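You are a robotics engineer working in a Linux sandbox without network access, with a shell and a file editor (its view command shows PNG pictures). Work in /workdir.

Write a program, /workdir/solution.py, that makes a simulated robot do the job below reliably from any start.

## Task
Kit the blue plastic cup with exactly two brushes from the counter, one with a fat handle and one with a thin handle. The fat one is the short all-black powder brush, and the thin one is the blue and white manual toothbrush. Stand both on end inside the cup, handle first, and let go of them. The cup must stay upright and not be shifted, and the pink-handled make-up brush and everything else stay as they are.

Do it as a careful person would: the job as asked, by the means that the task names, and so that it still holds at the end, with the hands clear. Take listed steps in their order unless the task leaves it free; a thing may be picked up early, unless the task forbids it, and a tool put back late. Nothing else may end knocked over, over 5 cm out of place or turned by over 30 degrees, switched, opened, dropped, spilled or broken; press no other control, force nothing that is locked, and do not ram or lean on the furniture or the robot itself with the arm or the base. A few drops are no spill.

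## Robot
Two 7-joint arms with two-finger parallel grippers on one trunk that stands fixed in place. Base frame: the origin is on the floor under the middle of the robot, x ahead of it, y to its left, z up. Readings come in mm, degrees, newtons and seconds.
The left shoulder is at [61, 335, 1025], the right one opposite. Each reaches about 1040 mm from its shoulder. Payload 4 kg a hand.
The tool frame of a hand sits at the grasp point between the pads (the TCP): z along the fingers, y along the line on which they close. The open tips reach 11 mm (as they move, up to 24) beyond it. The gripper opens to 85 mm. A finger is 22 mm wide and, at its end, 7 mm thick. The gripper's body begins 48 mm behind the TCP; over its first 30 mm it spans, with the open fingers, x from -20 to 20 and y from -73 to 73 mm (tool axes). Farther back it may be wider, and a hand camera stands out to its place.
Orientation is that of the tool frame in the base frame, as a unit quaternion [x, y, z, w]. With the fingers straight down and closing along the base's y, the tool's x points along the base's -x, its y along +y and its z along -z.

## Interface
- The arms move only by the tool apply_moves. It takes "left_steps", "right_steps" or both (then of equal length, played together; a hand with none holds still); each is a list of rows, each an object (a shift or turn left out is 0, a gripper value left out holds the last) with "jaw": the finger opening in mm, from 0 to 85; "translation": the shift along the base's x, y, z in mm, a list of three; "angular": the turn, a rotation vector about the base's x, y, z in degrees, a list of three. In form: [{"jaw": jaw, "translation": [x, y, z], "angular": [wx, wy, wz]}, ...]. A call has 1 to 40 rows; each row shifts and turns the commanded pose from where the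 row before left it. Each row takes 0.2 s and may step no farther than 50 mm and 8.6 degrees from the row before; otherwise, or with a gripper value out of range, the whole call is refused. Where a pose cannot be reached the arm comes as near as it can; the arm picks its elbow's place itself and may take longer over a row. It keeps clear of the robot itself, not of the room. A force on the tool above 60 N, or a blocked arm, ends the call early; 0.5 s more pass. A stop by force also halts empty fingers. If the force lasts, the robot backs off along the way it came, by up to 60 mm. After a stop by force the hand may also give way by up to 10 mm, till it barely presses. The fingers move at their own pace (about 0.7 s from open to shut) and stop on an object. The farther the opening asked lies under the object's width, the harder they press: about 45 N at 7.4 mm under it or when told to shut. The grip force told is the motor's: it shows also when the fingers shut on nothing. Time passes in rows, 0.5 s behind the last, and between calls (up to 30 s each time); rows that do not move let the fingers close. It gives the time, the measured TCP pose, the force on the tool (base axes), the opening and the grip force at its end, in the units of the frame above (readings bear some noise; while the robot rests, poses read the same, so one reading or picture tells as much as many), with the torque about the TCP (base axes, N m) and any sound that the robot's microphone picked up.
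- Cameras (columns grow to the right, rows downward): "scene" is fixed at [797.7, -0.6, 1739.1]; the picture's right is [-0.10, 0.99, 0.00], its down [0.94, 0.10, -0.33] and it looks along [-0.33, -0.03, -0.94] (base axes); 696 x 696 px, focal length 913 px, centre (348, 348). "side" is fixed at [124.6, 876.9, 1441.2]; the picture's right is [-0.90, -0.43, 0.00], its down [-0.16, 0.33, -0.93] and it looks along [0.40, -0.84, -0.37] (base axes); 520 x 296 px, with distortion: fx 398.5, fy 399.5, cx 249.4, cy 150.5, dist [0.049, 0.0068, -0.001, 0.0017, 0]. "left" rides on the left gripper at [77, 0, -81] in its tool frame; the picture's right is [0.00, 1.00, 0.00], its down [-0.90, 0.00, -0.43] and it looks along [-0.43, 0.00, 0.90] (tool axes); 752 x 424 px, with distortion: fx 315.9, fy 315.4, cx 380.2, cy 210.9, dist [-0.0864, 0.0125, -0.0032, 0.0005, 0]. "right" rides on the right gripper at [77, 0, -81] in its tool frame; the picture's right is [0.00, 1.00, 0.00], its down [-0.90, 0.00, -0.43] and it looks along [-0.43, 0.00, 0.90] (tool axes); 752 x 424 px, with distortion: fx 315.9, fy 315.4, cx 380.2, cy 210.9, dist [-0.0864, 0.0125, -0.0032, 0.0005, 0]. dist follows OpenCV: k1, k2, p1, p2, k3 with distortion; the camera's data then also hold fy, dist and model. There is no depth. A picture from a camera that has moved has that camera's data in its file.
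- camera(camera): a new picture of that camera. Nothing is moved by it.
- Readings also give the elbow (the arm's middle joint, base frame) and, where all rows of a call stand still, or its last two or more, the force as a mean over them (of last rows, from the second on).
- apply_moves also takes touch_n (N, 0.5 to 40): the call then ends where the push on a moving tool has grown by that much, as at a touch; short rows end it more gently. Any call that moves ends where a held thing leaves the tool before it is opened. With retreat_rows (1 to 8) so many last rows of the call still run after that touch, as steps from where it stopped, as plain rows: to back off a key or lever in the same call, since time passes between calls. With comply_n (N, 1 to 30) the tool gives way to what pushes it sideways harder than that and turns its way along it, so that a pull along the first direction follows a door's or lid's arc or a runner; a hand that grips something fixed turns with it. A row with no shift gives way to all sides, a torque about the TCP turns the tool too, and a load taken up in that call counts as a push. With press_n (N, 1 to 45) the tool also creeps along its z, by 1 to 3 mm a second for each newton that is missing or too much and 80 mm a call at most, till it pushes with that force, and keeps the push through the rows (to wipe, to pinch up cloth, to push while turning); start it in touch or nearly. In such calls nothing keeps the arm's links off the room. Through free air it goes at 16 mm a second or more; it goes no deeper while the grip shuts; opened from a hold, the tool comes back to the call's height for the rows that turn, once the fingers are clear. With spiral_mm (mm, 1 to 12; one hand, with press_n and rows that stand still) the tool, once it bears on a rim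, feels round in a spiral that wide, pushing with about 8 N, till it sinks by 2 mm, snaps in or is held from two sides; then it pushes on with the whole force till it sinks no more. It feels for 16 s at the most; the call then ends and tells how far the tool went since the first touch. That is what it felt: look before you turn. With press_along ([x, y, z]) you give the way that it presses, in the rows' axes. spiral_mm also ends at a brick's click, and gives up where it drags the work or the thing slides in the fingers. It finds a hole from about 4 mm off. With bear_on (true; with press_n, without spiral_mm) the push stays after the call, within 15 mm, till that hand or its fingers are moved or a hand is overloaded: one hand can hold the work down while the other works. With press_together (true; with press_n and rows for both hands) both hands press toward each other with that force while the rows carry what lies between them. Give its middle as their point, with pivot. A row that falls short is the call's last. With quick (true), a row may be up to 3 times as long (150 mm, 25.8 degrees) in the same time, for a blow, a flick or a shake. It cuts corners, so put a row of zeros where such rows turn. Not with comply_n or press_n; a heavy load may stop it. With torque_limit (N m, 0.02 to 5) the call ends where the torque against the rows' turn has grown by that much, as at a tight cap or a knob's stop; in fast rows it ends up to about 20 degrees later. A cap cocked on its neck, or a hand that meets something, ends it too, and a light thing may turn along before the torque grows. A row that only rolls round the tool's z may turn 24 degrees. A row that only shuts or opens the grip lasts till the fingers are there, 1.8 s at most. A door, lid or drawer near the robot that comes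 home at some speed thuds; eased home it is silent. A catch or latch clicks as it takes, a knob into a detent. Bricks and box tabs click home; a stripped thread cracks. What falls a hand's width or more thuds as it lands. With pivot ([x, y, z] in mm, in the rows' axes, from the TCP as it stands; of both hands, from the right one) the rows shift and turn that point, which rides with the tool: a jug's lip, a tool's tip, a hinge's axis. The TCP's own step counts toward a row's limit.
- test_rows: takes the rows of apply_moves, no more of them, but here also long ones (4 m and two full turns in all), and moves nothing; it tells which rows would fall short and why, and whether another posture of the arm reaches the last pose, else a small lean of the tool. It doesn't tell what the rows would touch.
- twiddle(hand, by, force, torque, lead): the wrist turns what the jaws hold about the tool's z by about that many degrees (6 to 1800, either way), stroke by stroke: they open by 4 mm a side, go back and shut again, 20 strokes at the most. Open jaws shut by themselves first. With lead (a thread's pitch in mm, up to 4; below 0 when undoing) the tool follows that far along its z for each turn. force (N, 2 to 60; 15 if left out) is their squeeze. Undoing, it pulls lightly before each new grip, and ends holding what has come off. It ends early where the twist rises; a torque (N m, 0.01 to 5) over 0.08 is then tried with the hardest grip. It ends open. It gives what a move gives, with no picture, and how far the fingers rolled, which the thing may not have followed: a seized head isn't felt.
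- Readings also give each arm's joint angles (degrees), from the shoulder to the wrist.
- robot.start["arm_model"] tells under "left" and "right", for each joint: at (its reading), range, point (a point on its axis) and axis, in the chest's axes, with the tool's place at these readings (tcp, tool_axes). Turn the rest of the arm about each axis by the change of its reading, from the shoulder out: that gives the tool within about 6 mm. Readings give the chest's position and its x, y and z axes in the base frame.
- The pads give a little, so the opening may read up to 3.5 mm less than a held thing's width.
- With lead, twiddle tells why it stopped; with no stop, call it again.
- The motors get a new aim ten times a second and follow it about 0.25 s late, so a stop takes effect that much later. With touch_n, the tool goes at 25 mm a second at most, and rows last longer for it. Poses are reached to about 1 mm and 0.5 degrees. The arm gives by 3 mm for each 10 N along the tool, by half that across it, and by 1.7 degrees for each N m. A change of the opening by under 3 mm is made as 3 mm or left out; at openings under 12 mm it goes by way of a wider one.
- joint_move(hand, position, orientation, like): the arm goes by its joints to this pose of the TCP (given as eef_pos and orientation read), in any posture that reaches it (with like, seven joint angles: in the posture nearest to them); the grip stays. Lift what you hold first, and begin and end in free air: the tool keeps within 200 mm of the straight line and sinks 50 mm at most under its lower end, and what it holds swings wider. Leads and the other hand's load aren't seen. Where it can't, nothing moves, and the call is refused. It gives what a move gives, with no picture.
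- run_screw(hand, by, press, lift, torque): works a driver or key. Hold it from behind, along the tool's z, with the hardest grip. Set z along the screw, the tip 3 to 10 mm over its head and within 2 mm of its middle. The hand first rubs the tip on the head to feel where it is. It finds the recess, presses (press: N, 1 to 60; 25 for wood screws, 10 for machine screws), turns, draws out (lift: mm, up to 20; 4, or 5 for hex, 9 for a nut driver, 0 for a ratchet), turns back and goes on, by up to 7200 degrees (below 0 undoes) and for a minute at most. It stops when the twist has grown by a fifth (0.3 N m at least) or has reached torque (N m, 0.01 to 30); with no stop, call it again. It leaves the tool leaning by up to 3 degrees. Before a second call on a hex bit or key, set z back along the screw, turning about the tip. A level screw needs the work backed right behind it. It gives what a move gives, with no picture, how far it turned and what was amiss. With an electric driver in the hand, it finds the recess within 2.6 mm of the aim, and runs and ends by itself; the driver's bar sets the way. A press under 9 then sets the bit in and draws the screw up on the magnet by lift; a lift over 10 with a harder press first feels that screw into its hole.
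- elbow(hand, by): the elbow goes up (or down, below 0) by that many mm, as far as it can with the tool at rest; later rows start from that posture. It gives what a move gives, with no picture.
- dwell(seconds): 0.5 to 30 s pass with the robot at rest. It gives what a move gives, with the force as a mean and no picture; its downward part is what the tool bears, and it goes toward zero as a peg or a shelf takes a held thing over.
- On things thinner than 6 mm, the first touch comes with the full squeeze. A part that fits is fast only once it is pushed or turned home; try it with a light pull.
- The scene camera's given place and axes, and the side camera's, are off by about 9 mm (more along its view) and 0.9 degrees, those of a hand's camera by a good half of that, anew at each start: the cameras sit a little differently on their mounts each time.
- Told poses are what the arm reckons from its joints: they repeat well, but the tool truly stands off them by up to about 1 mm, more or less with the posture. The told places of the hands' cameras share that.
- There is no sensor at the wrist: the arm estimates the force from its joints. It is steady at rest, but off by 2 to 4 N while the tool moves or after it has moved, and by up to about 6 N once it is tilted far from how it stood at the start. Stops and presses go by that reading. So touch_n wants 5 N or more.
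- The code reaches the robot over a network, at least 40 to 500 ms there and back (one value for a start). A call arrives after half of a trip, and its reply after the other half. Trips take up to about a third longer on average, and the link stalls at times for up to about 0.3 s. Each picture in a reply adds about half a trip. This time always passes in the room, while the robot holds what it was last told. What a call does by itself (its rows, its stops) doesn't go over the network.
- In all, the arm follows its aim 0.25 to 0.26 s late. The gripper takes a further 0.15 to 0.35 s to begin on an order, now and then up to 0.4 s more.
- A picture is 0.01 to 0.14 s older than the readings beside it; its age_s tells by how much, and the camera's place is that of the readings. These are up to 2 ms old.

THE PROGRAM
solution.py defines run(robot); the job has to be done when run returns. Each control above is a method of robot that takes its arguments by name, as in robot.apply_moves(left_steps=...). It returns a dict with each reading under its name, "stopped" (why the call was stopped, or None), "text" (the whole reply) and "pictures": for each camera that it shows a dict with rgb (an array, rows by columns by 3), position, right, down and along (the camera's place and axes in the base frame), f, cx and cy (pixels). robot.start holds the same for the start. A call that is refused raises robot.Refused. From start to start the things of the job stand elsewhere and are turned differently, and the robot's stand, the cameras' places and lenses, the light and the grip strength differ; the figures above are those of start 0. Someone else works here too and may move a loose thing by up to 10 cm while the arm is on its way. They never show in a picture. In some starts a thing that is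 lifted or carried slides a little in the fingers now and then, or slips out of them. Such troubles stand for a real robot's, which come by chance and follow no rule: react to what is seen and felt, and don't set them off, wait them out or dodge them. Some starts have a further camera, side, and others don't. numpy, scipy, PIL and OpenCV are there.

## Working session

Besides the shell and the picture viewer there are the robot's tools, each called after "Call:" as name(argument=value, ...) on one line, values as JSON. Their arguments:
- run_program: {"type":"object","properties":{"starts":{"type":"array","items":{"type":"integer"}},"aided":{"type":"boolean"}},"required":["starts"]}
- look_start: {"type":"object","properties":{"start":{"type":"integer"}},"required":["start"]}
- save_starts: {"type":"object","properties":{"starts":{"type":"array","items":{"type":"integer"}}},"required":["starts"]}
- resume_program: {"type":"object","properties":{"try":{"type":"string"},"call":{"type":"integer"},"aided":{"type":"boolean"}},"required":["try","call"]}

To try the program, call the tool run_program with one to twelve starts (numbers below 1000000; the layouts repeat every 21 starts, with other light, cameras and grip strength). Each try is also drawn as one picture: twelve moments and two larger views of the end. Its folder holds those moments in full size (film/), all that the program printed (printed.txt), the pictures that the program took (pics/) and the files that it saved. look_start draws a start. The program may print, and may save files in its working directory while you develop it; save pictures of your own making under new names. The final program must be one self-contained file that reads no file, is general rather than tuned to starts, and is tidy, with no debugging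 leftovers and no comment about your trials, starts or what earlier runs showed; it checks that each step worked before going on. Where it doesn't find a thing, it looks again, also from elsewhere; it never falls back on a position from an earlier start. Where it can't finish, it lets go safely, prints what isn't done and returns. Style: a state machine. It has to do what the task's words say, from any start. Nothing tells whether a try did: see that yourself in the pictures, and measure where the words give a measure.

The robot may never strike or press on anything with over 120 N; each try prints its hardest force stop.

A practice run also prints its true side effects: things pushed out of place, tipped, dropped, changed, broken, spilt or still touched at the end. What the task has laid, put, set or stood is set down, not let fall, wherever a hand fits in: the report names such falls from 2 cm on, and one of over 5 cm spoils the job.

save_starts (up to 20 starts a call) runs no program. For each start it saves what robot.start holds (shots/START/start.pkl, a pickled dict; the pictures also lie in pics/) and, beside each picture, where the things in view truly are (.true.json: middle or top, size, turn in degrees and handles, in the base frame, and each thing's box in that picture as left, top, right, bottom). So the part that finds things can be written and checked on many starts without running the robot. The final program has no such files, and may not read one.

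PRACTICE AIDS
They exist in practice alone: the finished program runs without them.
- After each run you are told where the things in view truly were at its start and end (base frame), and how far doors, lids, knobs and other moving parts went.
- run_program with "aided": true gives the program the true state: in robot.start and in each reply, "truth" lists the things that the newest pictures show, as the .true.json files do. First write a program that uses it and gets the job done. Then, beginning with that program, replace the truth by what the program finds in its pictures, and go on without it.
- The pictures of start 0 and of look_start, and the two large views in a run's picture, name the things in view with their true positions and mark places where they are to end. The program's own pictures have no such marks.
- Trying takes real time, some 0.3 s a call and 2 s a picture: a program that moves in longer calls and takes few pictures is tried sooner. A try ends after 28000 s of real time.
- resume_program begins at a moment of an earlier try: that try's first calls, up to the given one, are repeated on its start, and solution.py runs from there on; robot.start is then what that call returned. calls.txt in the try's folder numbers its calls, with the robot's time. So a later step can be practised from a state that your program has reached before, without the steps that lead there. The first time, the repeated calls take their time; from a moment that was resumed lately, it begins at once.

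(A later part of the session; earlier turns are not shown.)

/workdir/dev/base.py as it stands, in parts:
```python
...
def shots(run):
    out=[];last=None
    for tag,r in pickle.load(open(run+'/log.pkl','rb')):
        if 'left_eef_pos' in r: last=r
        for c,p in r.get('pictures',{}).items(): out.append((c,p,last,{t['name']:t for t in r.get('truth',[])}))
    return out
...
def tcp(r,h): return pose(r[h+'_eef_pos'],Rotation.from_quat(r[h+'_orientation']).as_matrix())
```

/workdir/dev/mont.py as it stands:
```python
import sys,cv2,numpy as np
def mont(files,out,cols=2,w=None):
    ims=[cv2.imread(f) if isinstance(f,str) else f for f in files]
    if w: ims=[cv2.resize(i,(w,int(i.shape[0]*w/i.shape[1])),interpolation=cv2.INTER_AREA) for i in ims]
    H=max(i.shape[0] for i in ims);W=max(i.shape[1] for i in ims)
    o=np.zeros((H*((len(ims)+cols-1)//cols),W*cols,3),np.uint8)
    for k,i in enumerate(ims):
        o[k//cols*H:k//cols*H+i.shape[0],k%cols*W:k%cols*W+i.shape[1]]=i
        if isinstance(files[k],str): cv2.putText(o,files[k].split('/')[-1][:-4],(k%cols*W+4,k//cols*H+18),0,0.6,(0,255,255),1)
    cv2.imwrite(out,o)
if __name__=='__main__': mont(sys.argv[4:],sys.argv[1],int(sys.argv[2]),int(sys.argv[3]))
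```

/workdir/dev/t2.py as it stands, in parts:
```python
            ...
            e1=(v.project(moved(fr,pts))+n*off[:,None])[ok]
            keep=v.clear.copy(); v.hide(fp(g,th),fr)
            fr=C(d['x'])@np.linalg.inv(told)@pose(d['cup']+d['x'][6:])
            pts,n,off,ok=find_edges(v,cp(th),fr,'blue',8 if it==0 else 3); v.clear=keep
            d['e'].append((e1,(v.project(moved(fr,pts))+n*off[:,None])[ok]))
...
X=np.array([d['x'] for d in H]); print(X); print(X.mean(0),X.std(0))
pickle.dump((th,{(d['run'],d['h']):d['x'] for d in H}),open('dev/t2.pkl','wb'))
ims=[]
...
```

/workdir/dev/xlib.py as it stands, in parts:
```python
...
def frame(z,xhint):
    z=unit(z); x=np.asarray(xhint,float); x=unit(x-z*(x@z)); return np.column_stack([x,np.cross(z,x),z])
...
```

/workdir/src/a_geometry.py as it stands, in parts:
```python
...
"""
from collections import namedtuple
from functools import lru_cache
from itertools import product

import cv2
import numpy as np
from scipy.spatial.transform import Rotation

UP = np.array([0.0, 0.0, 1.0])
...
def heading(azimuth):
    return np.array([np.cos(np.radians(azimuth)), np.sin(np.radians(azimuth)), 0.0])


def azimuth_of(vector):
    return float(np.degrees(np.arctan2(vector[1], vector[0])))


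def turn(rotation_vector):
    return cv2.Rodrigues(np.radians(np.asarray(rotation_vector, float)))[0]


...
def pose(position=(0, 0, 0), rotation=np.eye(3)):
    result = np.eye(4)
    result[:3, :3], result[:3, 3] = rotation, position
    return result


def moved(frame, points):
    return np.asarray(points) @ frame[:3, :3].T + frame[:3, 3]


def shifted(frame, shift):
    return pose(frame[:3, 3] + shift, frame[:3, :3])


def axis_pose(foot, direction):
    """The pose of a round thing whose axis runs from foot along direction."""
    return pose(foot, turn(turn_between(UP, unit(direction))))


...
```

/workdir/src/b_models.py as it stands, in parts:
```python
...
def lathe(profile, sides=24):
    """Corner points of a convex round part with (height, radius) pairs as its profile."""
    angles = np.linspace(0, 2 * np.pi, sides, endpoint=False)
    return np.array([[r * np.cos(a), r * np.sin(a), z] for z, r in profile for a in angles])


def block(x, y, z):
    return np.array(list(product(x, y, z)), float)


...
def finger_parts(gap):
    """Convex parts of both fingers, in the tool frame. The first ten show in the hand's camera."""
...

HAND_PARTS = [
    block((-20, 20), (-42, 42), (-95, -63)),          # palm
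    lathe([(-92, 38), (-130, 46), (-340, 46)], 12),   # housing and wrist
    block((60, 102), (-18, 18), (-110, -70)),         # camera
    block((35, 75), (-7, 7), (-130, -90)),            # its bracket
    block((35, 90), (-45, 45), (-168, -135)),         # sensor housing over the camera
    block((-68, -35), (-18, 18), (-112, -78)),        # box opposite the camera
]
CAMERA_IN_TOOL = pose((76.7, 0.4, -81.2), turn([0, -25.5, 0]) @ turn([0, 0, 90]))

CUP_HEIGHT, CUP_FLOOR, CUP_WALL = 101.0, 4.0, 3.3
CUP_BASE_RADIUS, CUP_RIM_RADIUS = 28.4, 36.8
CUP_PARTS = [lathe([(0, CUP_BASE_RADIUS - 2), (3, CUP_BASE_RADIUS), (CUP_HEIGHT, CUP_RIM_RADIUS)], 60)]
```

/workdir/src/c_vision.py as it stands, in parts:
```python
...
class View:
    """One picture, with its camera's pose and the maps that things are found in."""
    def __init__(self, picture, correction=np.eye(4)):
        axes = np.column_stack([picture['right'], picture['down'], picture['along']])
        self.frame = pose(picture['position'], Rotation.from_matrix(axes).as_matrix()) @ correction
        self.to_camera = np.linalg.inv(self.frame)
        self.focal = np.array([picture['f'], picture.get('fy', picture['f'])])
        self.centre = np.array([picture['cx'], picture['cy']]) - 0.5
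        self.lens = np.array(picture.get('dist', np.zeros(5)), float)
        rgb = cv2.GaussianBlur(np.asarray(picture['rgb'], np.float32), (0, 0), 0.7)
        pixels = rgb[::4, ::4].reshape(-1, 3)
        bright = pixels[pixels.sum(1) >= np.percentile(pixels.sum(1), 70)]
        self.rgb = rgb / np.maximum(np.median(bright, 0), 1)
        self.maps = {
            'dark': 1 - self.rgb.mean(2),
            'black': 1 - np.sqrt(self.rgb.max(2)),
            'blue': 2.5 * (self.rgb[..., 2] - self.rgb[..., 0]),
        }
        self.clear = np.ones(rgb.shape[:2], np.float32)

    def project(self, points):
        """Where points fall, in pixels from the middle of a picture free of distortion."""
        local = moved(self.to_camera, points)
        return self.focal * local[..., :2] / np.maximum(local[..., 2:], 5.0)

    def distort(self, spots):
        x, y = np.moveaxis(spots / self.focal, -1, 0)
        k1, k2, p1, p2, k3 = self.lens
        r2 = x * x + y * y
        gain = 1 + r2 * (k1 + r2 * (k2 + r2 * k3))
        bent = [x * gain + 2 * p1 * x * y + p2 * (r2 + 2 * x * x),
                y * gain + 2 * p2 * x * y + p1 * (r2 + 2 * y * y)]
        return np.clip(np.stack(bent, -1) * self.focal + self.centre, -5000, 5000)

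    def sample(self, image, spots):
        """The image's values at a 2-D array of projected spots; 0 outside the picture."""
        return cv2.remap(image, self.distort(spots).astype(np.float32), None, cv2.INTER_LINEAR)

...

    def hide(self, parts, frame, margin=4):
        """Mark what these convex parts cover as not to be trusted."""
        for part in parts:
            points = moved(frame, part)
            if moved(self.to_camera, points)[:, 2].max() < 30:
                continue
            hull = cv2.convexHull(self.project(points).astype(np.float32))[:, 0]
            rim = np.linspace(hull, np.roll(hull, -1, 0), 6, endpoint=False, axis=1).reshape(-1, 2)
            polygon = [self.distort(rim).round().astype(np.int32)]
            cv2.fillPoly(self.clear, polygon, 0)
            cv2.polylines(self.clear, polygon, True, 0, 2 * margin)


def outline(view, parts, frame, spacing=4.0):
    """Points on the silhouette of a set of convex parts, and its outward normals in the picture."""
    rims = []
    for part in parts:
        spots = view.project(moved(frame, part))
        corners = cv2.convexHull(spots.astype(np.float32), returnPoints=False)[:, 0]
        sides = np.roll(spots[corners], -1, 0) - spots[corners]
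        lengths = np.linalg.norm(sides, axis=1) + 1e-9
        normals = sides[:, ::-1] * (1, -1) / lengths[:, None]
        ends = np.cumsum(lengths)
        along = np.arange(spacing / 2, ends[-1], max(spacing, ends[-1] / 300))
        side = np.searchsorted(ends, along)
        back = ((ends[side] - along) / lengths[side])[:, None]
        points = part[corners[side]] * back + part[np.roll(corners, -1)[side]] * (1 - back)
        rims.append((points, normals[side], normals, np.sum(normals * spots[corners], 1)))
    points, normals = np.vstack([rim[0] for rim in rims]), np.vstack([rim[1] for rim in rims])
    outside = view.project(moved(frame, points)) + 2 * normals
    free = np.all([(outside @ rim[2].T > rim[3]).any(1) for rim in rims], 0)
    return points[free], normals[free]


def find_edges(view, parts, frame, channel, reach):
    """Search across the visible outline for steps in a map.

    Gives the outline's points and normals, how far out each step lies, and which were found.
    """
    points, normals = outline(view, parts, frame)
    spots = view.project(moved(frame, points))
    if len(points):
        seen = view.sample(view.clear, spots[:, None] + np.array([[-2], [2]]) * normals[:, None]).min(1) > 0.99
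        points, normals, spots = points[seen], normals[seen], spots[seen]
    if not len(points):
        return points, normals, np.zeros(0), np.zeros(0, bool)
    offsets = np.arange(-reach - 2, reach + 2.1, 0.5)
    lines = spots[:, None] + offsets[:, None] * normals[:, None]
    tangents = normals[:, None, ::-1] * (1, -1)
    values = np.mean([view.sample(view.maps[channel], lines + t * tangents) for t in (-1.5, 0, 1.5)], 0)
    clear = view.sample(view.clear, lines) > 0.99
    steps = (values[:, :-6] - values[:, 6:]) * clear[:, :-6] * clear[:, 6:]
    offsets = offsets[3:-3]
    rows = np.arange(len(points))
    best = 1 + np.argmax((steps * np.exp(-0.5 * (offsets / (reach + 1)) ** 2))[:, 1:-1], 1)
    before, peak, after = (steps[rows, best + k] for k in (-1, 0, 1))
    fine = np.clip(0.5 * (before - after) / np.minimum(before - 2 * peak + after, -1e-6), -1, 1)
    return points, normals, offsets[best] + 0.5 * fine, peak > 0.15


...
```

View /workdir/view/m.png

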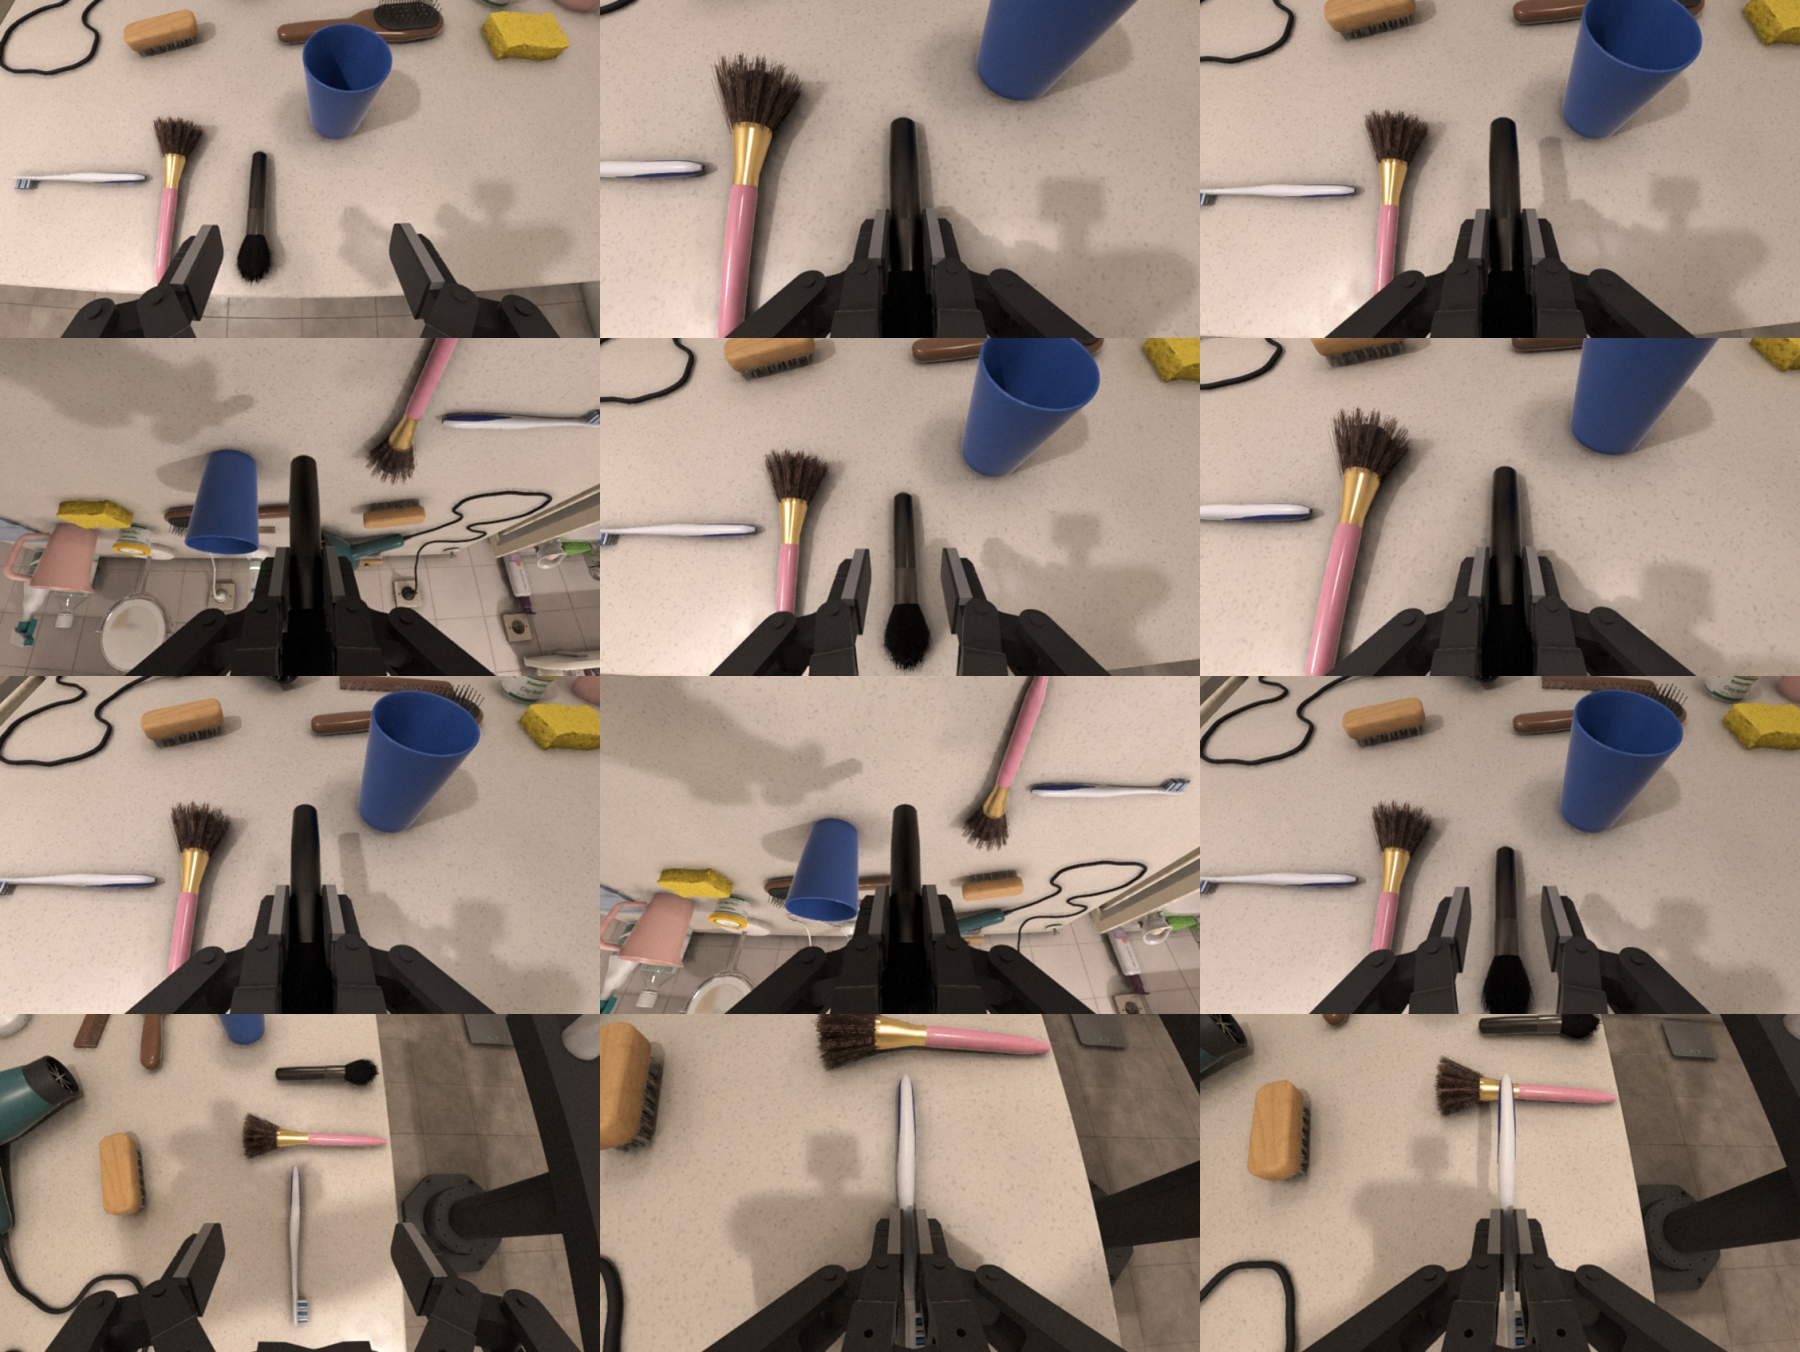

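```bash
cd /workdir; python3 - <<'E'
s=open('src/b_models.py').read()
a=s.index('HAND_PARTS = [')
s=s[:a]+'''HAND_PARTS = [
    block((-18, 18), (-42, 42), (-95, -63)),          # palm
    lathe([(-85, 38), (-130, 46), (-340, 46)], 12),   # housing and wrist
    block((62, 98), (-25, 25), (-108, -72)),          # camera
    block((35, 75), (-7, 7), (-122, -90)),            # its bracket
    block((35, 82), (-45, 45), (-168, -140)),         # sensor housing behind the camera
    block((-56, -33), (-18, 18), (-125, -81)),        # box opposite the camera
]
CAMERA_IN_TOOL = pose((76.7, 0.3, -81.2), turn([0, -25.5, 0]) @ turn([0, 0, 90]))

CUP_HEIGHT, CUP_FLOOR, CUP_WALL = 101.0, 4.0, 3.3
CUP_BASE_RADIUS, CUP_RIM_RADIUS = 28.4, 36.8
CUP_PARTS = [lathe([(0, CUP_BASE_RADIUS - 2), (3, CUP_BASE_RADIUS), (CUP_HEIGHT, CUP_RIM_RADIUS)], 60)]
CUP_MOUTH = lathe([(CUP_HEIGHT, CUP_RIM_RADIUS - CUP_WALL)], 60)


@dataclass(eq=False)
class Brush:
    """What is known of one kind of brush, and how it is best held."""
    name: str
    sections: tuple      # (station, radius) profiles of its convex parts, from the foot on
    rest: tuple          # height of its axis over the counter at the foot and at the tip
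    lying_map: str       # the picture map in which it stands out on the counter
    raised_map: str      # the same against any background
    contrast: float      # its least contrast with the counter in lying_map
    stations: tuple      # where the pads may end, best first
    dip: float           # best slope of the fingers as they take it
    widths: tuple        # range of the finger gap while it is held
    opening: float       # finger gap for taking it
    release: float       # finger gap for letting go in the cup

    def __post_init__(self):
        self.parts = [lathe(section, 16) for section in self.sections]
        self.profile = np.vstack(self.sections).T
        self.length = self.profile[0, -1]
        stations = np.linspace(0, self.length, 36)
        self.spine, self.radii = np.outer(stations, UP), self.radius(stations)

    def radius(self, station):
        return np.interp(station, *self.profile)

    def lying(self, middle, azimuth, counter):
        """Its pose on the counter, with the bristles towards azimuth."""
        half = heading(azimuth) * self.length / 2
        centre = np.array([middle[0], middle[1], counter])
        foot, tip = centre - half + self.rest[0] * UP, centre + half + self.rest[1] * UP
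        return axis_pose(foot, tip - foot)


POWDER_BRUSH = Brush(
    name='powder brush',
    sections=(((0, 4.5), (2, 6.5), (5, 7.4), (86, 8.6)),
              ((86, 8.6), (100, 13.5), (110, 15.5), (118, 13.5), (125, 8), (128, 3))),
    rest=(8.0, 16.0), lying_map='black', raised_map='black', contrast=0.3,
    stations=(87, 81, 70, 55), dip=40, widths=(14, 24), opening=38, release=25)
TOOTHBRUSH = Brush(
    name='toothbrush',
    sections=(((0, 1.5), (5, 4.4), (15, 5.5), (45, 5.9), (80, 5.0), (100, 3.7)),
              ((100, 3.7), (120, 3.0), (173, 2.4))),
    rest=(6.5, 6.5), lying_map='blue', raised_map='colour', contrast=0.08,
    stations=(128, 135, 118, 95, 70, 50), dip=48, widths=(2.5, 17), opening=27, release=20)
BRUSHES = (POWDER_BRUSH, TOOTHBRUSH)
'''
open('src/b_models.py','w').write(s)

s=open('src/a_geometry.py').read()
s=s.replace('''from collections import namedtuple
from functools import lru_cache
from itertools import product

import cv2
import numpy as np
from scipy.spatial.transform import Rotation
''','''from collections import Counter, namedtuple
from dataclasses import dataclass
from enum import Enum, auto
from functools import lru_cache
from itertools import product

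import cv2
import numpy as np
from scipy.spatial import ConvexHull
from scipy.spatial.transform import Rotation
''')
s=s.replace('''def axis_pose(''','''def turned(frame, pivot, rotation_vector):
    rotation = turn(rotation_vector)
    return pose(pivot - rotation @ pivot, rotation) @ frame


def axis_pose(''')
open('src/a_geometry.py','w').write(s)

s=open('src/c_vision.py').read()
s=s.replace('''        self.maps = {
            'dark': 1 - self.rgb.mean(2),
            'black': 1 - np.sqrt(self.rgb.max(2)),
            'blue': 2.5 * (self.rgb[..., 2] - self.rgb[..., 0]),
        }
''','''        red, green, blue = cv2.split(self.rgb)
        light = self.rgb.mean(2)
        blueness = (blue - red) / (light + 0.2)
        self.maps = {
            'dark': 1 - light,
            'cup': blueness,
            'blue': 3 * blueness,
            'black': 1 - np.sqrt(self.rgb.max(2)) - np.clip(blueness, 0, 0.5),
            'colour': cv2.merge([light, 2 * blueness, 2 * (green - light) / (light + 0.2)]),
        }
''')
s=s.replace("        r2 = x * x + y * y\n","        r2 = np.minimum(x * x + y * y, 3)\n")
a=s.index('    def hide('); b=s.index('def outline(')
s=s[:a]+'''    def cover(self, parts, frame, margin=0):
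        """The mask of what these convex parts cover in the picture, and of margin pixels round it."""
        mask = np.zeros(self.clear.shape, np.uint8)
        for part in parts:
            points = moved(frame, part)
            if moved(self.to_camera, points)[:, 2].max() < 30:
                continue
            hull = cv2.convexHull(self.project(points).astype(np.float32))[:, 0]
            rim = np.linspace(hull, np.roll(hull, -1, 0), 6, endpoint=False, axis=1).reshape(-1, 2)
            cv2.fillPoly(mask, [self.distort(rim).round().astype(np.int32)], 1)
        return cv2.dilate(mask, disc(margin)) > 0

    def without(self, mask):
        """The same view, with the masked pixels not to be trusted."""
        view = copy(self)
        view.clear = self.clear * ~mask
        return view


def disc(radius):
    return cv2.getStructuringElement(cv2.MORPH_ELLIPSE, (2 * radius + 1, 2 * radius + 1))


'''+s[b:]
s=s.replace('''    steps = (values[:, :-6] - values[:, 6:]) * clear[:, :-6] * clear[:, 6:]
''','''    steps = values[:, :-6] - values[:, 6:]
    if steps.ndim == 3:
        steps = np.linalg.norm(steps, axis=2)
    steps = steps * clear[:, :-6] * clear[:, 6:]
''')
s=s.replace("peak > 0.15","peak > 0.1")
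open('src/c_vision.py','w').write(s)
s=open('src/a_geometry.py').read()
s=s.replace("from dataclasses","from copy import copy\nfrom dataclasses")
open('src/a_geometry.py','w').write(s)
E
cat > src/d_find.py <<'E'


# ---------------------------------------------------------------- finding things

CELL = 2.0
GRID = np.stack(np.meshgrid(np.arange(440, 1120, CELL), np.arange(-660, 660, CELL), indexing='ij'), -1)


def mount_correction(shots):
    """How a hand's camera sits off its told place, from (picture, finger gap) pairs; or None."""
    sightings = []
    for picture, gap in shots:
        view = View(picture)
        view.to_camera = np.eye(4)
        sightings.append((view, finger_parts(gap)[:10]))
    tool = np.linalg.inv(CAMERA_IN_TOOL)
    starts = [(x, y, z, 0, 0, 0) for x, y, z in product((-4, 4), (-4, 4), (-10, 0, 10))]
    fit = best_fit(sightings, 'dark', lambda v: pose(v[:3], turn(v[3:])) @ tool, starts,
                   (3.5, 3.5, 7, 0.3, 0.3, 0.3), (20, 12, 8, 5, 3, 2, 2), np.zeros(6))
    return np.linalg.inv(fit.frame @ CAMERA_IN_TOOL) if fit.share > 0.5 else None


def find_cup(views, counter=None):
    """The middle of the upright cup's base, or None. Its height is measured unless given."""
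    starts = []
    for view in views:
        mask = cv2.morphologyEx(np.uint8(view.maps['cup'] * view.clear > 0.3), cv2.MORPH_OPEN, disc(3))
        _, _, stats, middles = cv2.connectedComponentsWithStats(mask)
        for area, middle in sorted(zip(stats[1:, 4], map(tuple, middles[1:])))[-2:]:
            origin, ray = view.frame[:3, 3], view.ray(middle)
            if area < 800 or ray[2] > -0.1:
                continue
            if counter is None:
                seen = view.cover(CUP_PARTS, pose(origin + 300 * ray - UP * CUP_HEIGHT / 2)).sum()
                ranges = 300 * np.sqrt(seen / area) * np.array([1, 0.9, 0.8])
                starts += [origin + r * ray - UP * CUP_HEIGHT / 2 for r in ranges]
            else:
                base = origin + ray * (counter + CUP_HEIGHT / 2 - origin[2]) / ray[2] - UP * CUP_HEIGHT / 2
                starts += [base + shift for shift in ([0, 0, 0], *(20 * heading(a) for a in range(0, 360, 90)))]
    if not starts:
        return None
    fit = best_fit([(view, CUP_PARTS) for view in views], 'cup', pose, starts,
                   (30, 30, 30 if counter is None else 0.05), (24, 12, 6, 3, 3))
    return fit.values if fit.share > 0.6 and fit.count > 30 else None


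def from_above(view, image, height):
    """An image laid out on the grid at this height, and where on the grid it can be trusted."""
    spots = view.project(np.dstack([GRID, np.full(GRID.shape[:2], height)]))
    return view.sample(image, spots), view.sample(view.clear, spots) > 0.99


def lying_template(brush, azimuth):
    """A filter that gives the contrast between a lying brush's area and its surroundings."""
    half = int(brush.length / 2 / CELL) + 6
    x, y = np.mgrid[-half:half + 1, -half:half + 1] * CELL
    cos, sin, _ = heading(azimuth)
    station, across = x * cos + y * sin + brush.length / 2, np.abs(y * cos - x * sin)
    off = np.maximum(across - brush.radius(station), np.abs(station - brush.length / 2) - brush.length / 2)
    inside, around = off <= 0, (off > 3) & (off < 10)
    return np.float32(inside / inside.sum() - around / around.sum())


def head_is_marked(views, brush, frame):
    """Whether the bristles' end stands out at least as much as the foot's end does."""
    spread = block(*[np.linspace(-12, 12, 13)] * 2, np.linspace(-12, 12, 9))
    ends = np.array([moved(frame, spread + UP * station) for station in (12, brush.length - 12)])
    marks = np.max([view.sample(view.maps[brush.lying_map] * view.clear, view.project(ends)) for view in views], 0)
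    foot, head = np.percentile(marks, 97, axis=1)
    return head > 0.9 * foot


def find_lying(views, brush, counter):
    """The pose of the brush where it lies on the counter, or None."""
    layers = [from_above(view, view.maps[brush.lying_map], counter + np.mean(brush.rest)) for view in views]
    seen = np.sum([trusted for _, trusted in layers], 0)
    plan = np.float32(np.sum([image * trusted for image, trusted in layers], 0) / np.maximum(seen, 1))
    ridges = np.clip(cv2.morphologyEx(cv2.GaussianBlur(plan, (0, 0), 0.7), cv2.MORPH_TOPHAT, disc(10)), 0, 0.6)
    azimuths = np.arange(0, 360, 5)
    scores = np.array([cv2.filter2D(ridges, -1, lying_template(brush, a)) for a in azimuths])
    best = scores.max(0)
    peaks = np.argwhere((best == cv2.dilate(best, disc(15))) & (best > brush.contrast))
    fits = []
    for i, j in sorted(peaks, key=lambda peak: -best[tuple(peak)])[:4]:
        for azimuth in azimuths[scores[:, i, j].argmax()] + np.array([0, 180]):
            starts = [(*(GRID[i, j] + slide * heading(azimuth)[:2]), azimuth, counter) for slide in (-12, 0, 12)]
            fit = best_fit([(view, brush.parts) for view in views], brush.lying_map,
                           lambda v: brush.lying(v[:2], v[2], v[3]), starts, (10, 10, 5, 0.5), (8, 6, 4, 4))
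            if fit.share > 0.55 and fit.count > 35 and head_is_marked(views, brush, fit.frame):
                fits.append((fit.share * best[i, j], fit.frame))
    return max(fits, key=lambda entry: entry[0])[1] if fits else None
E
cat > dev/t5.py <<'E'
exec(open('/workdir/dev/base.py').read())
import os
CAL=pickle.load(open('dev/cal.pkl','rb')) if os.path.exists('dev/cal.pkl') else {}
def views_of(run,gap85=True):
    S=shots(run); S=S[-5:]; out=[]
    for h in('left','right'):
        if (run,h) not in CAL: CAL[run,h]=mount_correction([(p,r[h+'_finger_gap']) for c,p,r,t in S if c==h])
        c,p,r,t=[s for s in S if s[0]==h][0 if gap85 else 1]
        v=View(p,CAL[run,h]); out.append(v.without(v.cover(finger_parts(r[h+'_finger_gap']),tcp(r,h),4)))
    return out,{k:v for s in S for k,v in s[3].items()}
if __name__=='__main__':
  _bf=best_fit; last=[]
  def best_fit(*a,**k):
    f=_bf(*a,**k); last.append(f); return f
  for run in sorted(glob.glob('runs/008*')):
    V,T=views_of(run); t0=time.time(); last.clear()
    cup=find_cup(V); s=f"{run[9:]:8s} cup {cup-T['plastic cup']['centre']+(0,0,50)} {last[-1].share:.2f} {time.time()-t0:.1f}s"
    V=[v.without(v.cover(CUP_PARTS,pose(cup),4)) for v in V]
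    for b in BRUSHES:
        t0=time.time(); last.clear(); f=find_lying(V,b,cup[2])
        s+=f" | {None if f is None else (moved(f,(0,0,b.length/2))-T[b.name]['centre']).round(1)} {None if f is None else round(azimuth_of(f[:3,2]),1)} {[round(l.share,2) for l in last]} {time.time()-t0:.1f}s"
    print(s)
  pickle.dump(CAL,open('dev/cal.pkl','wb'))
E
python3 dev/t5.py
```

```text
start1   cup [ 1.78  1.43 -1.94] 0.92 0.1s | None None [] 0.6s | [ 4.3 -0.1 -1.4] 89.9 [0.88, 0.52, 0.03, 0.02] 0.7s
start11  cup [ 0.19  0.31 -2.12] 0.88 0.1s | None None [] 0.5s | [ 2.9 -0.3 -1.6] 90.0 [0.86, 0.51, 0.73, 0.64, 0.11, 0.13, 0.04, 0.05] 0.8s
start14  cup [ 0.03  0.92 -1.49] 0.91 0.1s | None None [] 0.6s | [ 3.1  0.  -1. ] 90.2 [0.88, 0.57, 0.44, 0.35, 0.17, 0.11, 0.3, 0.27] 0.8s
start16  cup [ 0.26  0.54 -2.57] 0.93 0.1s | None None [] 0.5s | [ 3.   1.5 -2.1] 89.9 [0.92, 0.5, 0.26, 0.24, 0.31, 0.35, 0.27, 0.4] 0.8s
start18  cup [-0.19  2.01 -1.61] 0.78 0.1s | [-2.   0.2 -1. ] -179.7 [0.9, 0.4] 0.6s | [ 3.   1.1 -1.1] 90.0 [0.89, 0.48, 0.16, 0.16, 0.2, 0.19] 0.8s
start19  cup [ 0.58 -0.72 -1.43] 0.94 0.1s | [-1.5 -0.7 -0.6] -179.6 [0.85, 0.41] 0.6s | [ 3.8 -1.3 -0.9] 90.1 [0.93, 0.5, 0.55, 0.77, 0.13, 0.14, 0.15, 0.18] 0.8s
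start2   cup [-0.08 -1.35 -0.44] 0.77 0.1s | None None [] 0.5s | [ 3.5 -1.3  0.1] 89.8 [0.91, 0.51, 0.14, 0.14, 0.17, 0.16] 0.8s
start20  cup [ 0.83  0.18 -1.63] 0.87 0.1s | None None [] 0.5s | [ 3.9 -0.4 -1.1] 90.1 [0.9, 0.46, 0.36, 0.41, 0.55, 0.49, 0.13, 0.13] 0.8s
start3   cup [-0.63  0.75 -2.4 ] 0.96 0.1s | None None [] 0.5s | [ 3.3  0.6 -1.9] 90.0 [0.89, 0.5, 0.32, 0.43] 0.7s
start5   cup [ 0.07 -0.72 -0.9 ] 0.84 0.1s | [-2.2 -0.8 -0.1] -179.7 [0.88, 0.4] 0.6s | [ 3.9 -0.3 -0.4] 90.1 [0.92, 0.49, 0.16, 0.14, 0.13, 0.19] 0.8s
start7   cup [ 0.13  0.34 -1.91] 0.84 0.1s | None None [] 0.5s | [ 3.2  0.1 -1.4] 90.0 [0.9, 0.54, 0.13, 0.09, 0.08, 0.09, 0.16, 0.14] 0.8s
start8   cup [ 0.26  0.36 -1.29] 0.94 0.0s | None None [] 0.5s | [ 3.5 -1.  -0.8] 90.2 [0.9, 0.51, 0.31, 0.21, 0.24, 0.28, 0.21, 0.21] 0.8s
```

```bash
cd /workdir; sed -e "s/fr,'blue',8/fr,'cup',8/" -e "s/keep=v.clear.copy(); v.hide(fp(g,th),fr)/keep=v.clear.copy(); v.clear=v.clear*~v.cover(fp(g,th),fr,4)/" dev/t2.py > dev/t2b.py; python3 dev/t2b.py | grep -v '^ \[\|^\[\[' | cut -c1-20,380-; cat > dev/t6.py <<'E'
__name__='x'; exec(open('/workdir/dev/t5.py').read())
ims=[]
for run in ['runs/008_start11','runs/008_start2']:
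    V,T=views_of(run); cup=find_cup(V); V=[v.without(v.cover(CUP_PARTS,pose(cup),4)) for v in V]; counter=860
    for brush in BRUSHES:
        views=V
        layers = [from_above(view, view.maps[brush.lying_map], counter + np.mean(brush.rest)) for view in views]
        seen = np.sum([trusted for _, trusted in layers], 0)
        plan = np.float32(np.sum([image * trusted for image, trusted in layers], 0) / np.maximum(seen, 1))
        ridges = np.clip(cv2.morphologyEx(cv2.GaussianBlur(plan, (0, 0), 0.7), cv2.MORPH_TOPHAT, disc(10)), 0, 0.6)
        scores = np.array([cv2.filter2D(ridges, -1, lying_template(brush, a)) for a in range(0,360,5)]); best=scores.max(0)
        peaks = np.argwhere((best == cv2.dilate(best, disc(15))) & (best > 0.03))
        print(run,brush.name,[(GRID[i,j].tolist(),round(float(best[i,j]),2)) for i,j in sorted(peaks, key=lambda peak: -best[tuple(peak)])[:5]])
        ims.append(cv2.cvtColor(np.uint8(ridges[::-1,::-1]*400),8))
mont(ims,'view/m.png',2)
E
python3 dev/t6.py
```

```text
0 0.20930637514000591.2, 'bonecham': 5.23, 'crank': 33.15}
1 0.1993462752255514'bonecham': 3.81, 'crank': 33.2}
2 0.1986018074174467'bonecham': 3.07, 'crank': 33.19}
[-0.28 -1.16  1.28  
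runs/008_start11 powder brush [([662.0, -170.0], 0.25), ([710.0, -168.0], 0.18), ([980.0, 216.0], 0.18), ([1046.0, 216.0], 0.17), ([1112.0, 250.0], 0.16)]
runs/008_start11 toothbrush [([700.0, 42.0], 0.2), ([1116.0, -110.0], 0.14), ([1010.0, -106.0], 0.13), ([1046.0, -62.0], 0.11), ([972.0, -380.0], 0.1)]
runs/008_start2 powder brush [([712.0, -122.0], 0.29), ([1030.0, 264.0], 0.21), ([1090.0, 256.0], 0.18), ([906.0, 204.0], 0.18), ([1062.0, -134.0], 0.18)]
runs/008_start2 toothbrush [([750.0, 92.0], 0.21), ([1082.0, -514.0], 0.09), ([1082.0, -576.0], 0.09), ([908.0, 384.0], 0.07), ([1020.0, -332.0], 0.07)]
```

View /workdir/view/m.png

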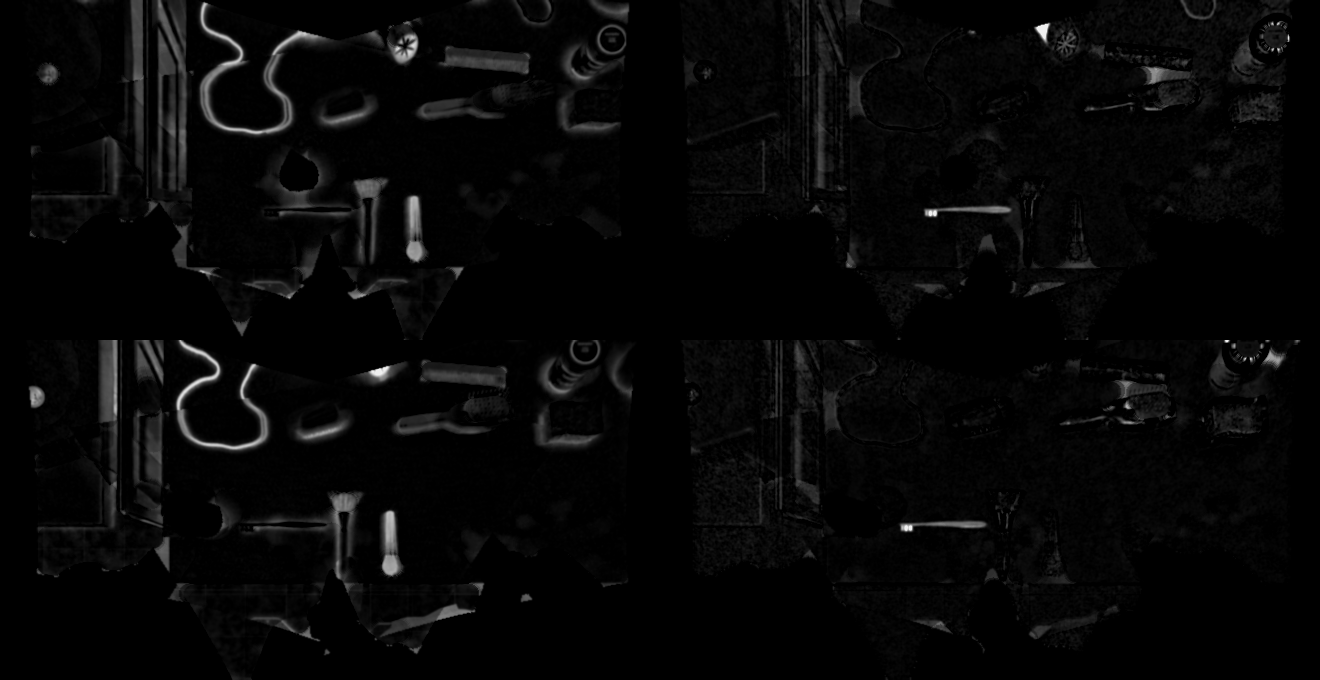

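```bash
cd /workdir; python3 - <<'E'
import pickle
th,X=pickle.load(open('dev/t2.pkl','rb')); print(th[20:23])
s=open('src/d_find.py').read()
a=s.index('def head_is_marked'); b=s.index('def find_lying')
s=s[:a]+'''def colour_levels(views, brush, frame):
    """How strongly a lying brush's handle, and the most marked part of its head, show in its map."""
    handle = moved(frame, brush.spine[brush.spine[:, 2] < 0.6 * brush.length])
    head = moved(frame, block(*[np.linspace(-12, 12, 13)] * 3) + UP * (brush.length - 13))
    levels = [[np.percentile(view.sample(view.maps[brush.lying_map] * view.clear, view.project(points[None])), share)
               for points, share in ((handle, 60), (head, 97))] for view in views]
    return np.max(levels, 0)


'''+s[b:]
s=s.replace("head_is_marked(views, brush, fit.frame)","np.all(colour_levels(views, brush, fit.frame) > brush.levels)")
s=s.replace("    ridges = np.clip(cv2.morphologyEx(cv2.GaussianBlur(plan, (0, 0), 0.7), cv2.MORPH_TOPHAT, disc(10)), 0, 0.6)",
"    ridges = cv2.morphologyEx(cv2.GaussianBlur(np.clip(plan, -0.1, 0.7), (0, 0), 0.7), cv2.MORPH_TOPHAT, disc(12))")
s=s.replace("(best > brush.contrast)","(best > 0.06)")
open('src/d_find.py','w').write(s)
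s=open('src/b_models.py').read()
s=s.replace("    contrast: float      # its least contrast with the counter in lying_map\n","    levels: tuple        # the least that its handle and its head read in lying_map\n")
s=s.replace("contrast=0.3","levels=(0.35, 0.5)").replace("contrast=0.08","levels=(0.08, 0.45)")
open('src/b_models.py','w').write(s)
s=open('dev/t5.py').read()
s=s.replace("{[round(l.share,2) for l in last]}","{[(round(l.share,2),*colour_levels(V,b,l.frame).round(2).astype(float).round(2).tolist()) for l in last if l.share>.45]}")
open('dev/t5.py','w').write(s)
E
python3 dev/t5.py
```

```text
[ 35.98551896  27.73921745 101.0558373 ]
start1   cup [ 1.78  1.43 -1.94] 0.92 0.1s | [-3.   0.1 -1.9] -179.6 [(0.8, 0.5, 0.87)] 0.8s | [ 4.3 -0.1 -1.4] 89.9 [(0.88, 0.31, 1.29), (0.52, 0.31, 0.43)] 0.8s
start11  cup [ 0.19  0.31 -2.12] 0.88 0.1s | [-2.1 -0.2 -1.3] -179.7 [(0.72, 0.53, 0.78), (0.47, 0.72, 0.59), (0.46, 0.0, 0.56)] 0.7s | [ 2.9 -0.3 -1.6] 90.0 [(0.86, 0.25, 1.11), (0.51, 0.21, 0.35), (0.73, 0.0, 0.0), (0.64, 0.0, 1.06)] 0.9s
start14  cup [ 0.03  0.92 -1.49] 0.91 0.1s | [-1.  -0.1 -0.6] -179.5 [(0.63, 0.52, 0.83), (0.47, 0.0, 0.59)] 0.7s | [ 3.1  0.  -1. ] 90.2 [(0.88, 0.27, 1.25), (0.57, 0.3, 0.38), (1.0, 0.0, 0.0), (0.5, 0.0, 0.74)] 0.8s
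start16  cup [ 0.26  0.54 -2.57] 0.93 0.1s | [-3.4  0.9 -1.7] -179.9 [(0.78, 0.53, 0.85)] 0.7s | [ 3.   1.5 -2.1] 89.9 [(0.92, 0.3, 1.07), (0.5, 0.25, 0.35)] 0.7s
start18  cup [-0.19  2.01 -1.61] 0.78 0.1s | [-2.   0.2 -1. ] -179.7 [(0.9, 0.53, 0.82)] 0.7s | [ 3.   1.1 -1.1] 90.0 [(0.89, 0.29, 1.07), (0.48, 0.25, 0.42)] 0.7s
start19  cup [ 0.58 -0.72 -1.43] 0.94 0.1s | [-1.5 -0.7 -0.6] -179.6 [(0.85, 0.51, 0.81)] 0.7s | [ 3.8 -1.3 -0.9] 90.1 [(0.93, 0.29, 1.02), (0.5, 0.2, 0.46)] 0.8s
start2   cup [-0.08 -1.35 -0.44] 0.77 0.1s | [-1.8 -1.2  0.4] -179.7 [(0.81, 0.52, 0.81)] 0.7s | [ 3.5 -1.3  0.1] 89.8 [(0.91, 0.28, 1.15), (0.51, 0.22, 0.4)] 0.7s
start20  cup [ 0.83  0.18 -1.63] 0.87 0.1s | [-1.9 -0.8 -0.8] -179.7 [(0.91, 0.52, 0.82)] 0.7s | [ 3.9 -0.4 -1.1] 90.1 [(0.9, 0.31, 0.91), (0.46, 0.3, 0.33)] 0.7s
start3   cup [-0.63  0.75 -2.4 ] 0.96 0.1s | [-3.2 -0.6 -1.4] -179.6 [(0.9, 0.51, 0.78)] 0.7s | [ 3.3  0.6 -1.9] 90.0 [(0.89, 0.31, 0.93), (0.5, 0.29, 0.34)] 0.8s
start5   cup [ 0.07 -0.72 -0.9 ] 0.84 0.1s | [-2.2 -0.8 -0.1] -179.7 [(0.88, 0.52, 0.81)] 0.7s | [ 3.9 -0.3 -0.4] 90.1 [(0.92, 0.29, 1.02), (0.49, 0.24, 0.4)] 0.8s
start7   cup [ 0.13  0.34 -1.91] 0.84 0.1s | [-2.8 -0.7 -1.6] -179.3 [(0.79, 0.5, 0.86)] 0.7s | [ 3.2  0.1 -1.4] 90.0 [(0.9, 0.33, 1.27), (0.54, 0.27, 0.41)] 0.8s
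start8   cup [ 0.26  0.36 -1.29] 0.94 0.0s | [-1.7 -0.7 -0.5] -179.8 [(0.82, 0.5, 0.81)] 0.7s | [ 3.5 -1.  -0.8] 90.2 [(0.9, 0.26, 0.99), (0.51, 0.29, 0.37)] 0.8s
```

```bash
cd /workdir; python3 - <<'E'
s=open('src/b_models.py').read()
s=s.replace("101.0, 4.0, 3.3","101.0, 4.0, 3.0").replace("28.4, 36.8","27.7, 36.0")
s=s.replace("levels=(0.35, 0.5)","levels=(0.35, 0.6)").replace("levels=(0.08, 0.45)","levels=(0.1, 0.6)").replace("(87, 81, 70, 55)","(86, 80, 70, 55)")
s=s.replace('''CAMERA_IN_TOOL =''','''

@lru_cache(maxsize=None)
def hand_points(gap):
    """Points on the hand's surface in the tool frame, dense at the tips and sparse at the wrist."""
    points = []
    for part in finger_parts(gap) + HAND_PARTS:
        for a, b, c in part[ConvexHull(part).simplices]:
            steps = int(max(np.linalg.norm(b - a), np.linalg.norm(c - a)) / 4) + 1
            i, j = np.tril_indices(steps + 1)
            points.append(a + np.outer(i - j, b - a) / steps + np.outer(j, c - a) / steps)
    points = np.vstack(points)
    spacing = np.select([points[:, 2] > z for z in (-30, -90, -170)], (4, 9, 18), 36)[:, None]
    cells = np.hstack([np.floor(points / spacing), spacing])
    outermost = np.argsort(-np.linalg.norm(points[:, :2], axis=1))
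    return points[outermost[np.unique(cells[outermost], axis=0, return_index=True)[1]]].astype(np.float32)


CAMERA_IN_TOOL =''')
open('src/b_models.py','w').write(s)
E
cat >> src/d_find.py <<'E'


def find_held(views, brush, tool, held, turns=range(-48, 49, 6)):
    """The brush's pose in the tool frame, searched round the pose held; or None."""
    station = (held[:3, 2] @ (UP * 15 - held[:3, 3]))
    pivot = moved(held, UP * station)

    def place(values):
        frame = turned(held, pivot, (values[0], values[1], values[2]))
        return tool @ shifted(frame, frame[:3, :3] @ UP * values[3] + values[4:7])

    starts = [(0, angle, 0, slide, 0, 0, 0) for angle in turns for slide in (-9, 0, 9)]
    fit = best_fit([(view, brush.parts) for view in views], brush.raised_map, place, starts,
                   (1.5, 20, 1.5, 10, 3, 0.7, 3), (7, 5, 4, 4), np.zeros(7))
    return np.linalg.inv(tool) @ fit.frame if fit.share > 0.5 and fit.count > 25 else None


def find_standing(views, brush, cup, expected):
    """The brush's pose where it stands on its foot in the cup, or None."""
    def place(values):
        foot = cup + (values[0], values[1], CUP_FLOOR + values[4])
        return axis_pose(foot, cup + (values[2], values[3], CUP_HEIGHT) - foot)

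    foot = (expected[:3, 3] - cup)[:2]
    rims = [(CUP_RIM_RADIUS - CUP_WALL - brush.radius(CUP_HEIGHT)) * heading(a)[:2] for a in range(0, 360, 15)]
    starts = [(*start, *rim, 0) for rim in rims for start in (foot, -0.6 * rim)]
    starts.append((*foot, *(moved(expected, UP * CUP_HEIGHT) - cup)[:2], 0))
    fit = best_fit([(view, brush.parts) for view in views], brush.raised_map, place, starts,
                   (8, 8, 10, 10, 1.5), (8, 5, 4, 4))
    inside = np.hypot(*fit.values[:2]) < CUP_BASE_RADIUS and np.hypot(*fit.values[2:4]) < CUP_RIM_RADIUS
    return fit.frame if inside and fit.share > 0.45 and fit.count > 25 else None


def bare_counter(views, counter):
    """Which cells of the grid show the bare counter in any view, and which are seen at all."""
    bare, seen = np.zeros((2, *GRID.shape[:2]), bool)
    for view in views:
        colour, trusted = from_above(view, view.maps['colour'], counter + 10)
        bare |= trusted & (colour[..., 0] > 0.55) & (np.linalg.norm(colour[..., 1:], axis=2) < 0.16)
        seen |= trusted
    return bare, seen
E
cat > dev/t7.py <<'E'
__name__='x'; exec(open('/workdir/dev/t5.py').read())
t0=time.time(); print(len(hand_points(25)),(hand_points(25)[:,2]>-45).sum(),time.time()-t0)
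ims=[]
for run in sorted(glob.glob('runs/008*')):
    V,T=views_of(run); cup=find_cup(V); V=[v.without(v.cover(CUP_PARTS,pose(cup),4)) for v in V]
    print((cup-T['plastic cup']['centre']+(0,0,50)).round(1),end='')
    bare,seen=bare_counter(V,cup[2])
    ims.append(cv2.cvtColor(np.uint8(np.where(seen,bare*255,128))[::-1,::-1].copy(),8))
mont(ims,'view/m.png',3,560)
E
python3 dev/t7.py
```

```text
1500 792 0.1326906681060791
[ 1.   0.8 -1. ][-0.3  0.4 -1.4][-0.1  0.9 -0.6][-0.1  0.8 -1.6][ 0.1  1.4 -1. ][ 0.6 -0.6 -0.6][-0.2 -2.   1.7][ 0.2  0.1 -0.8][-0.4  0.5 -1.4][ 0.1 -0.6 -0.1][-0.1 -0.2 -0.9][-0.   0.3 -0.5]
```

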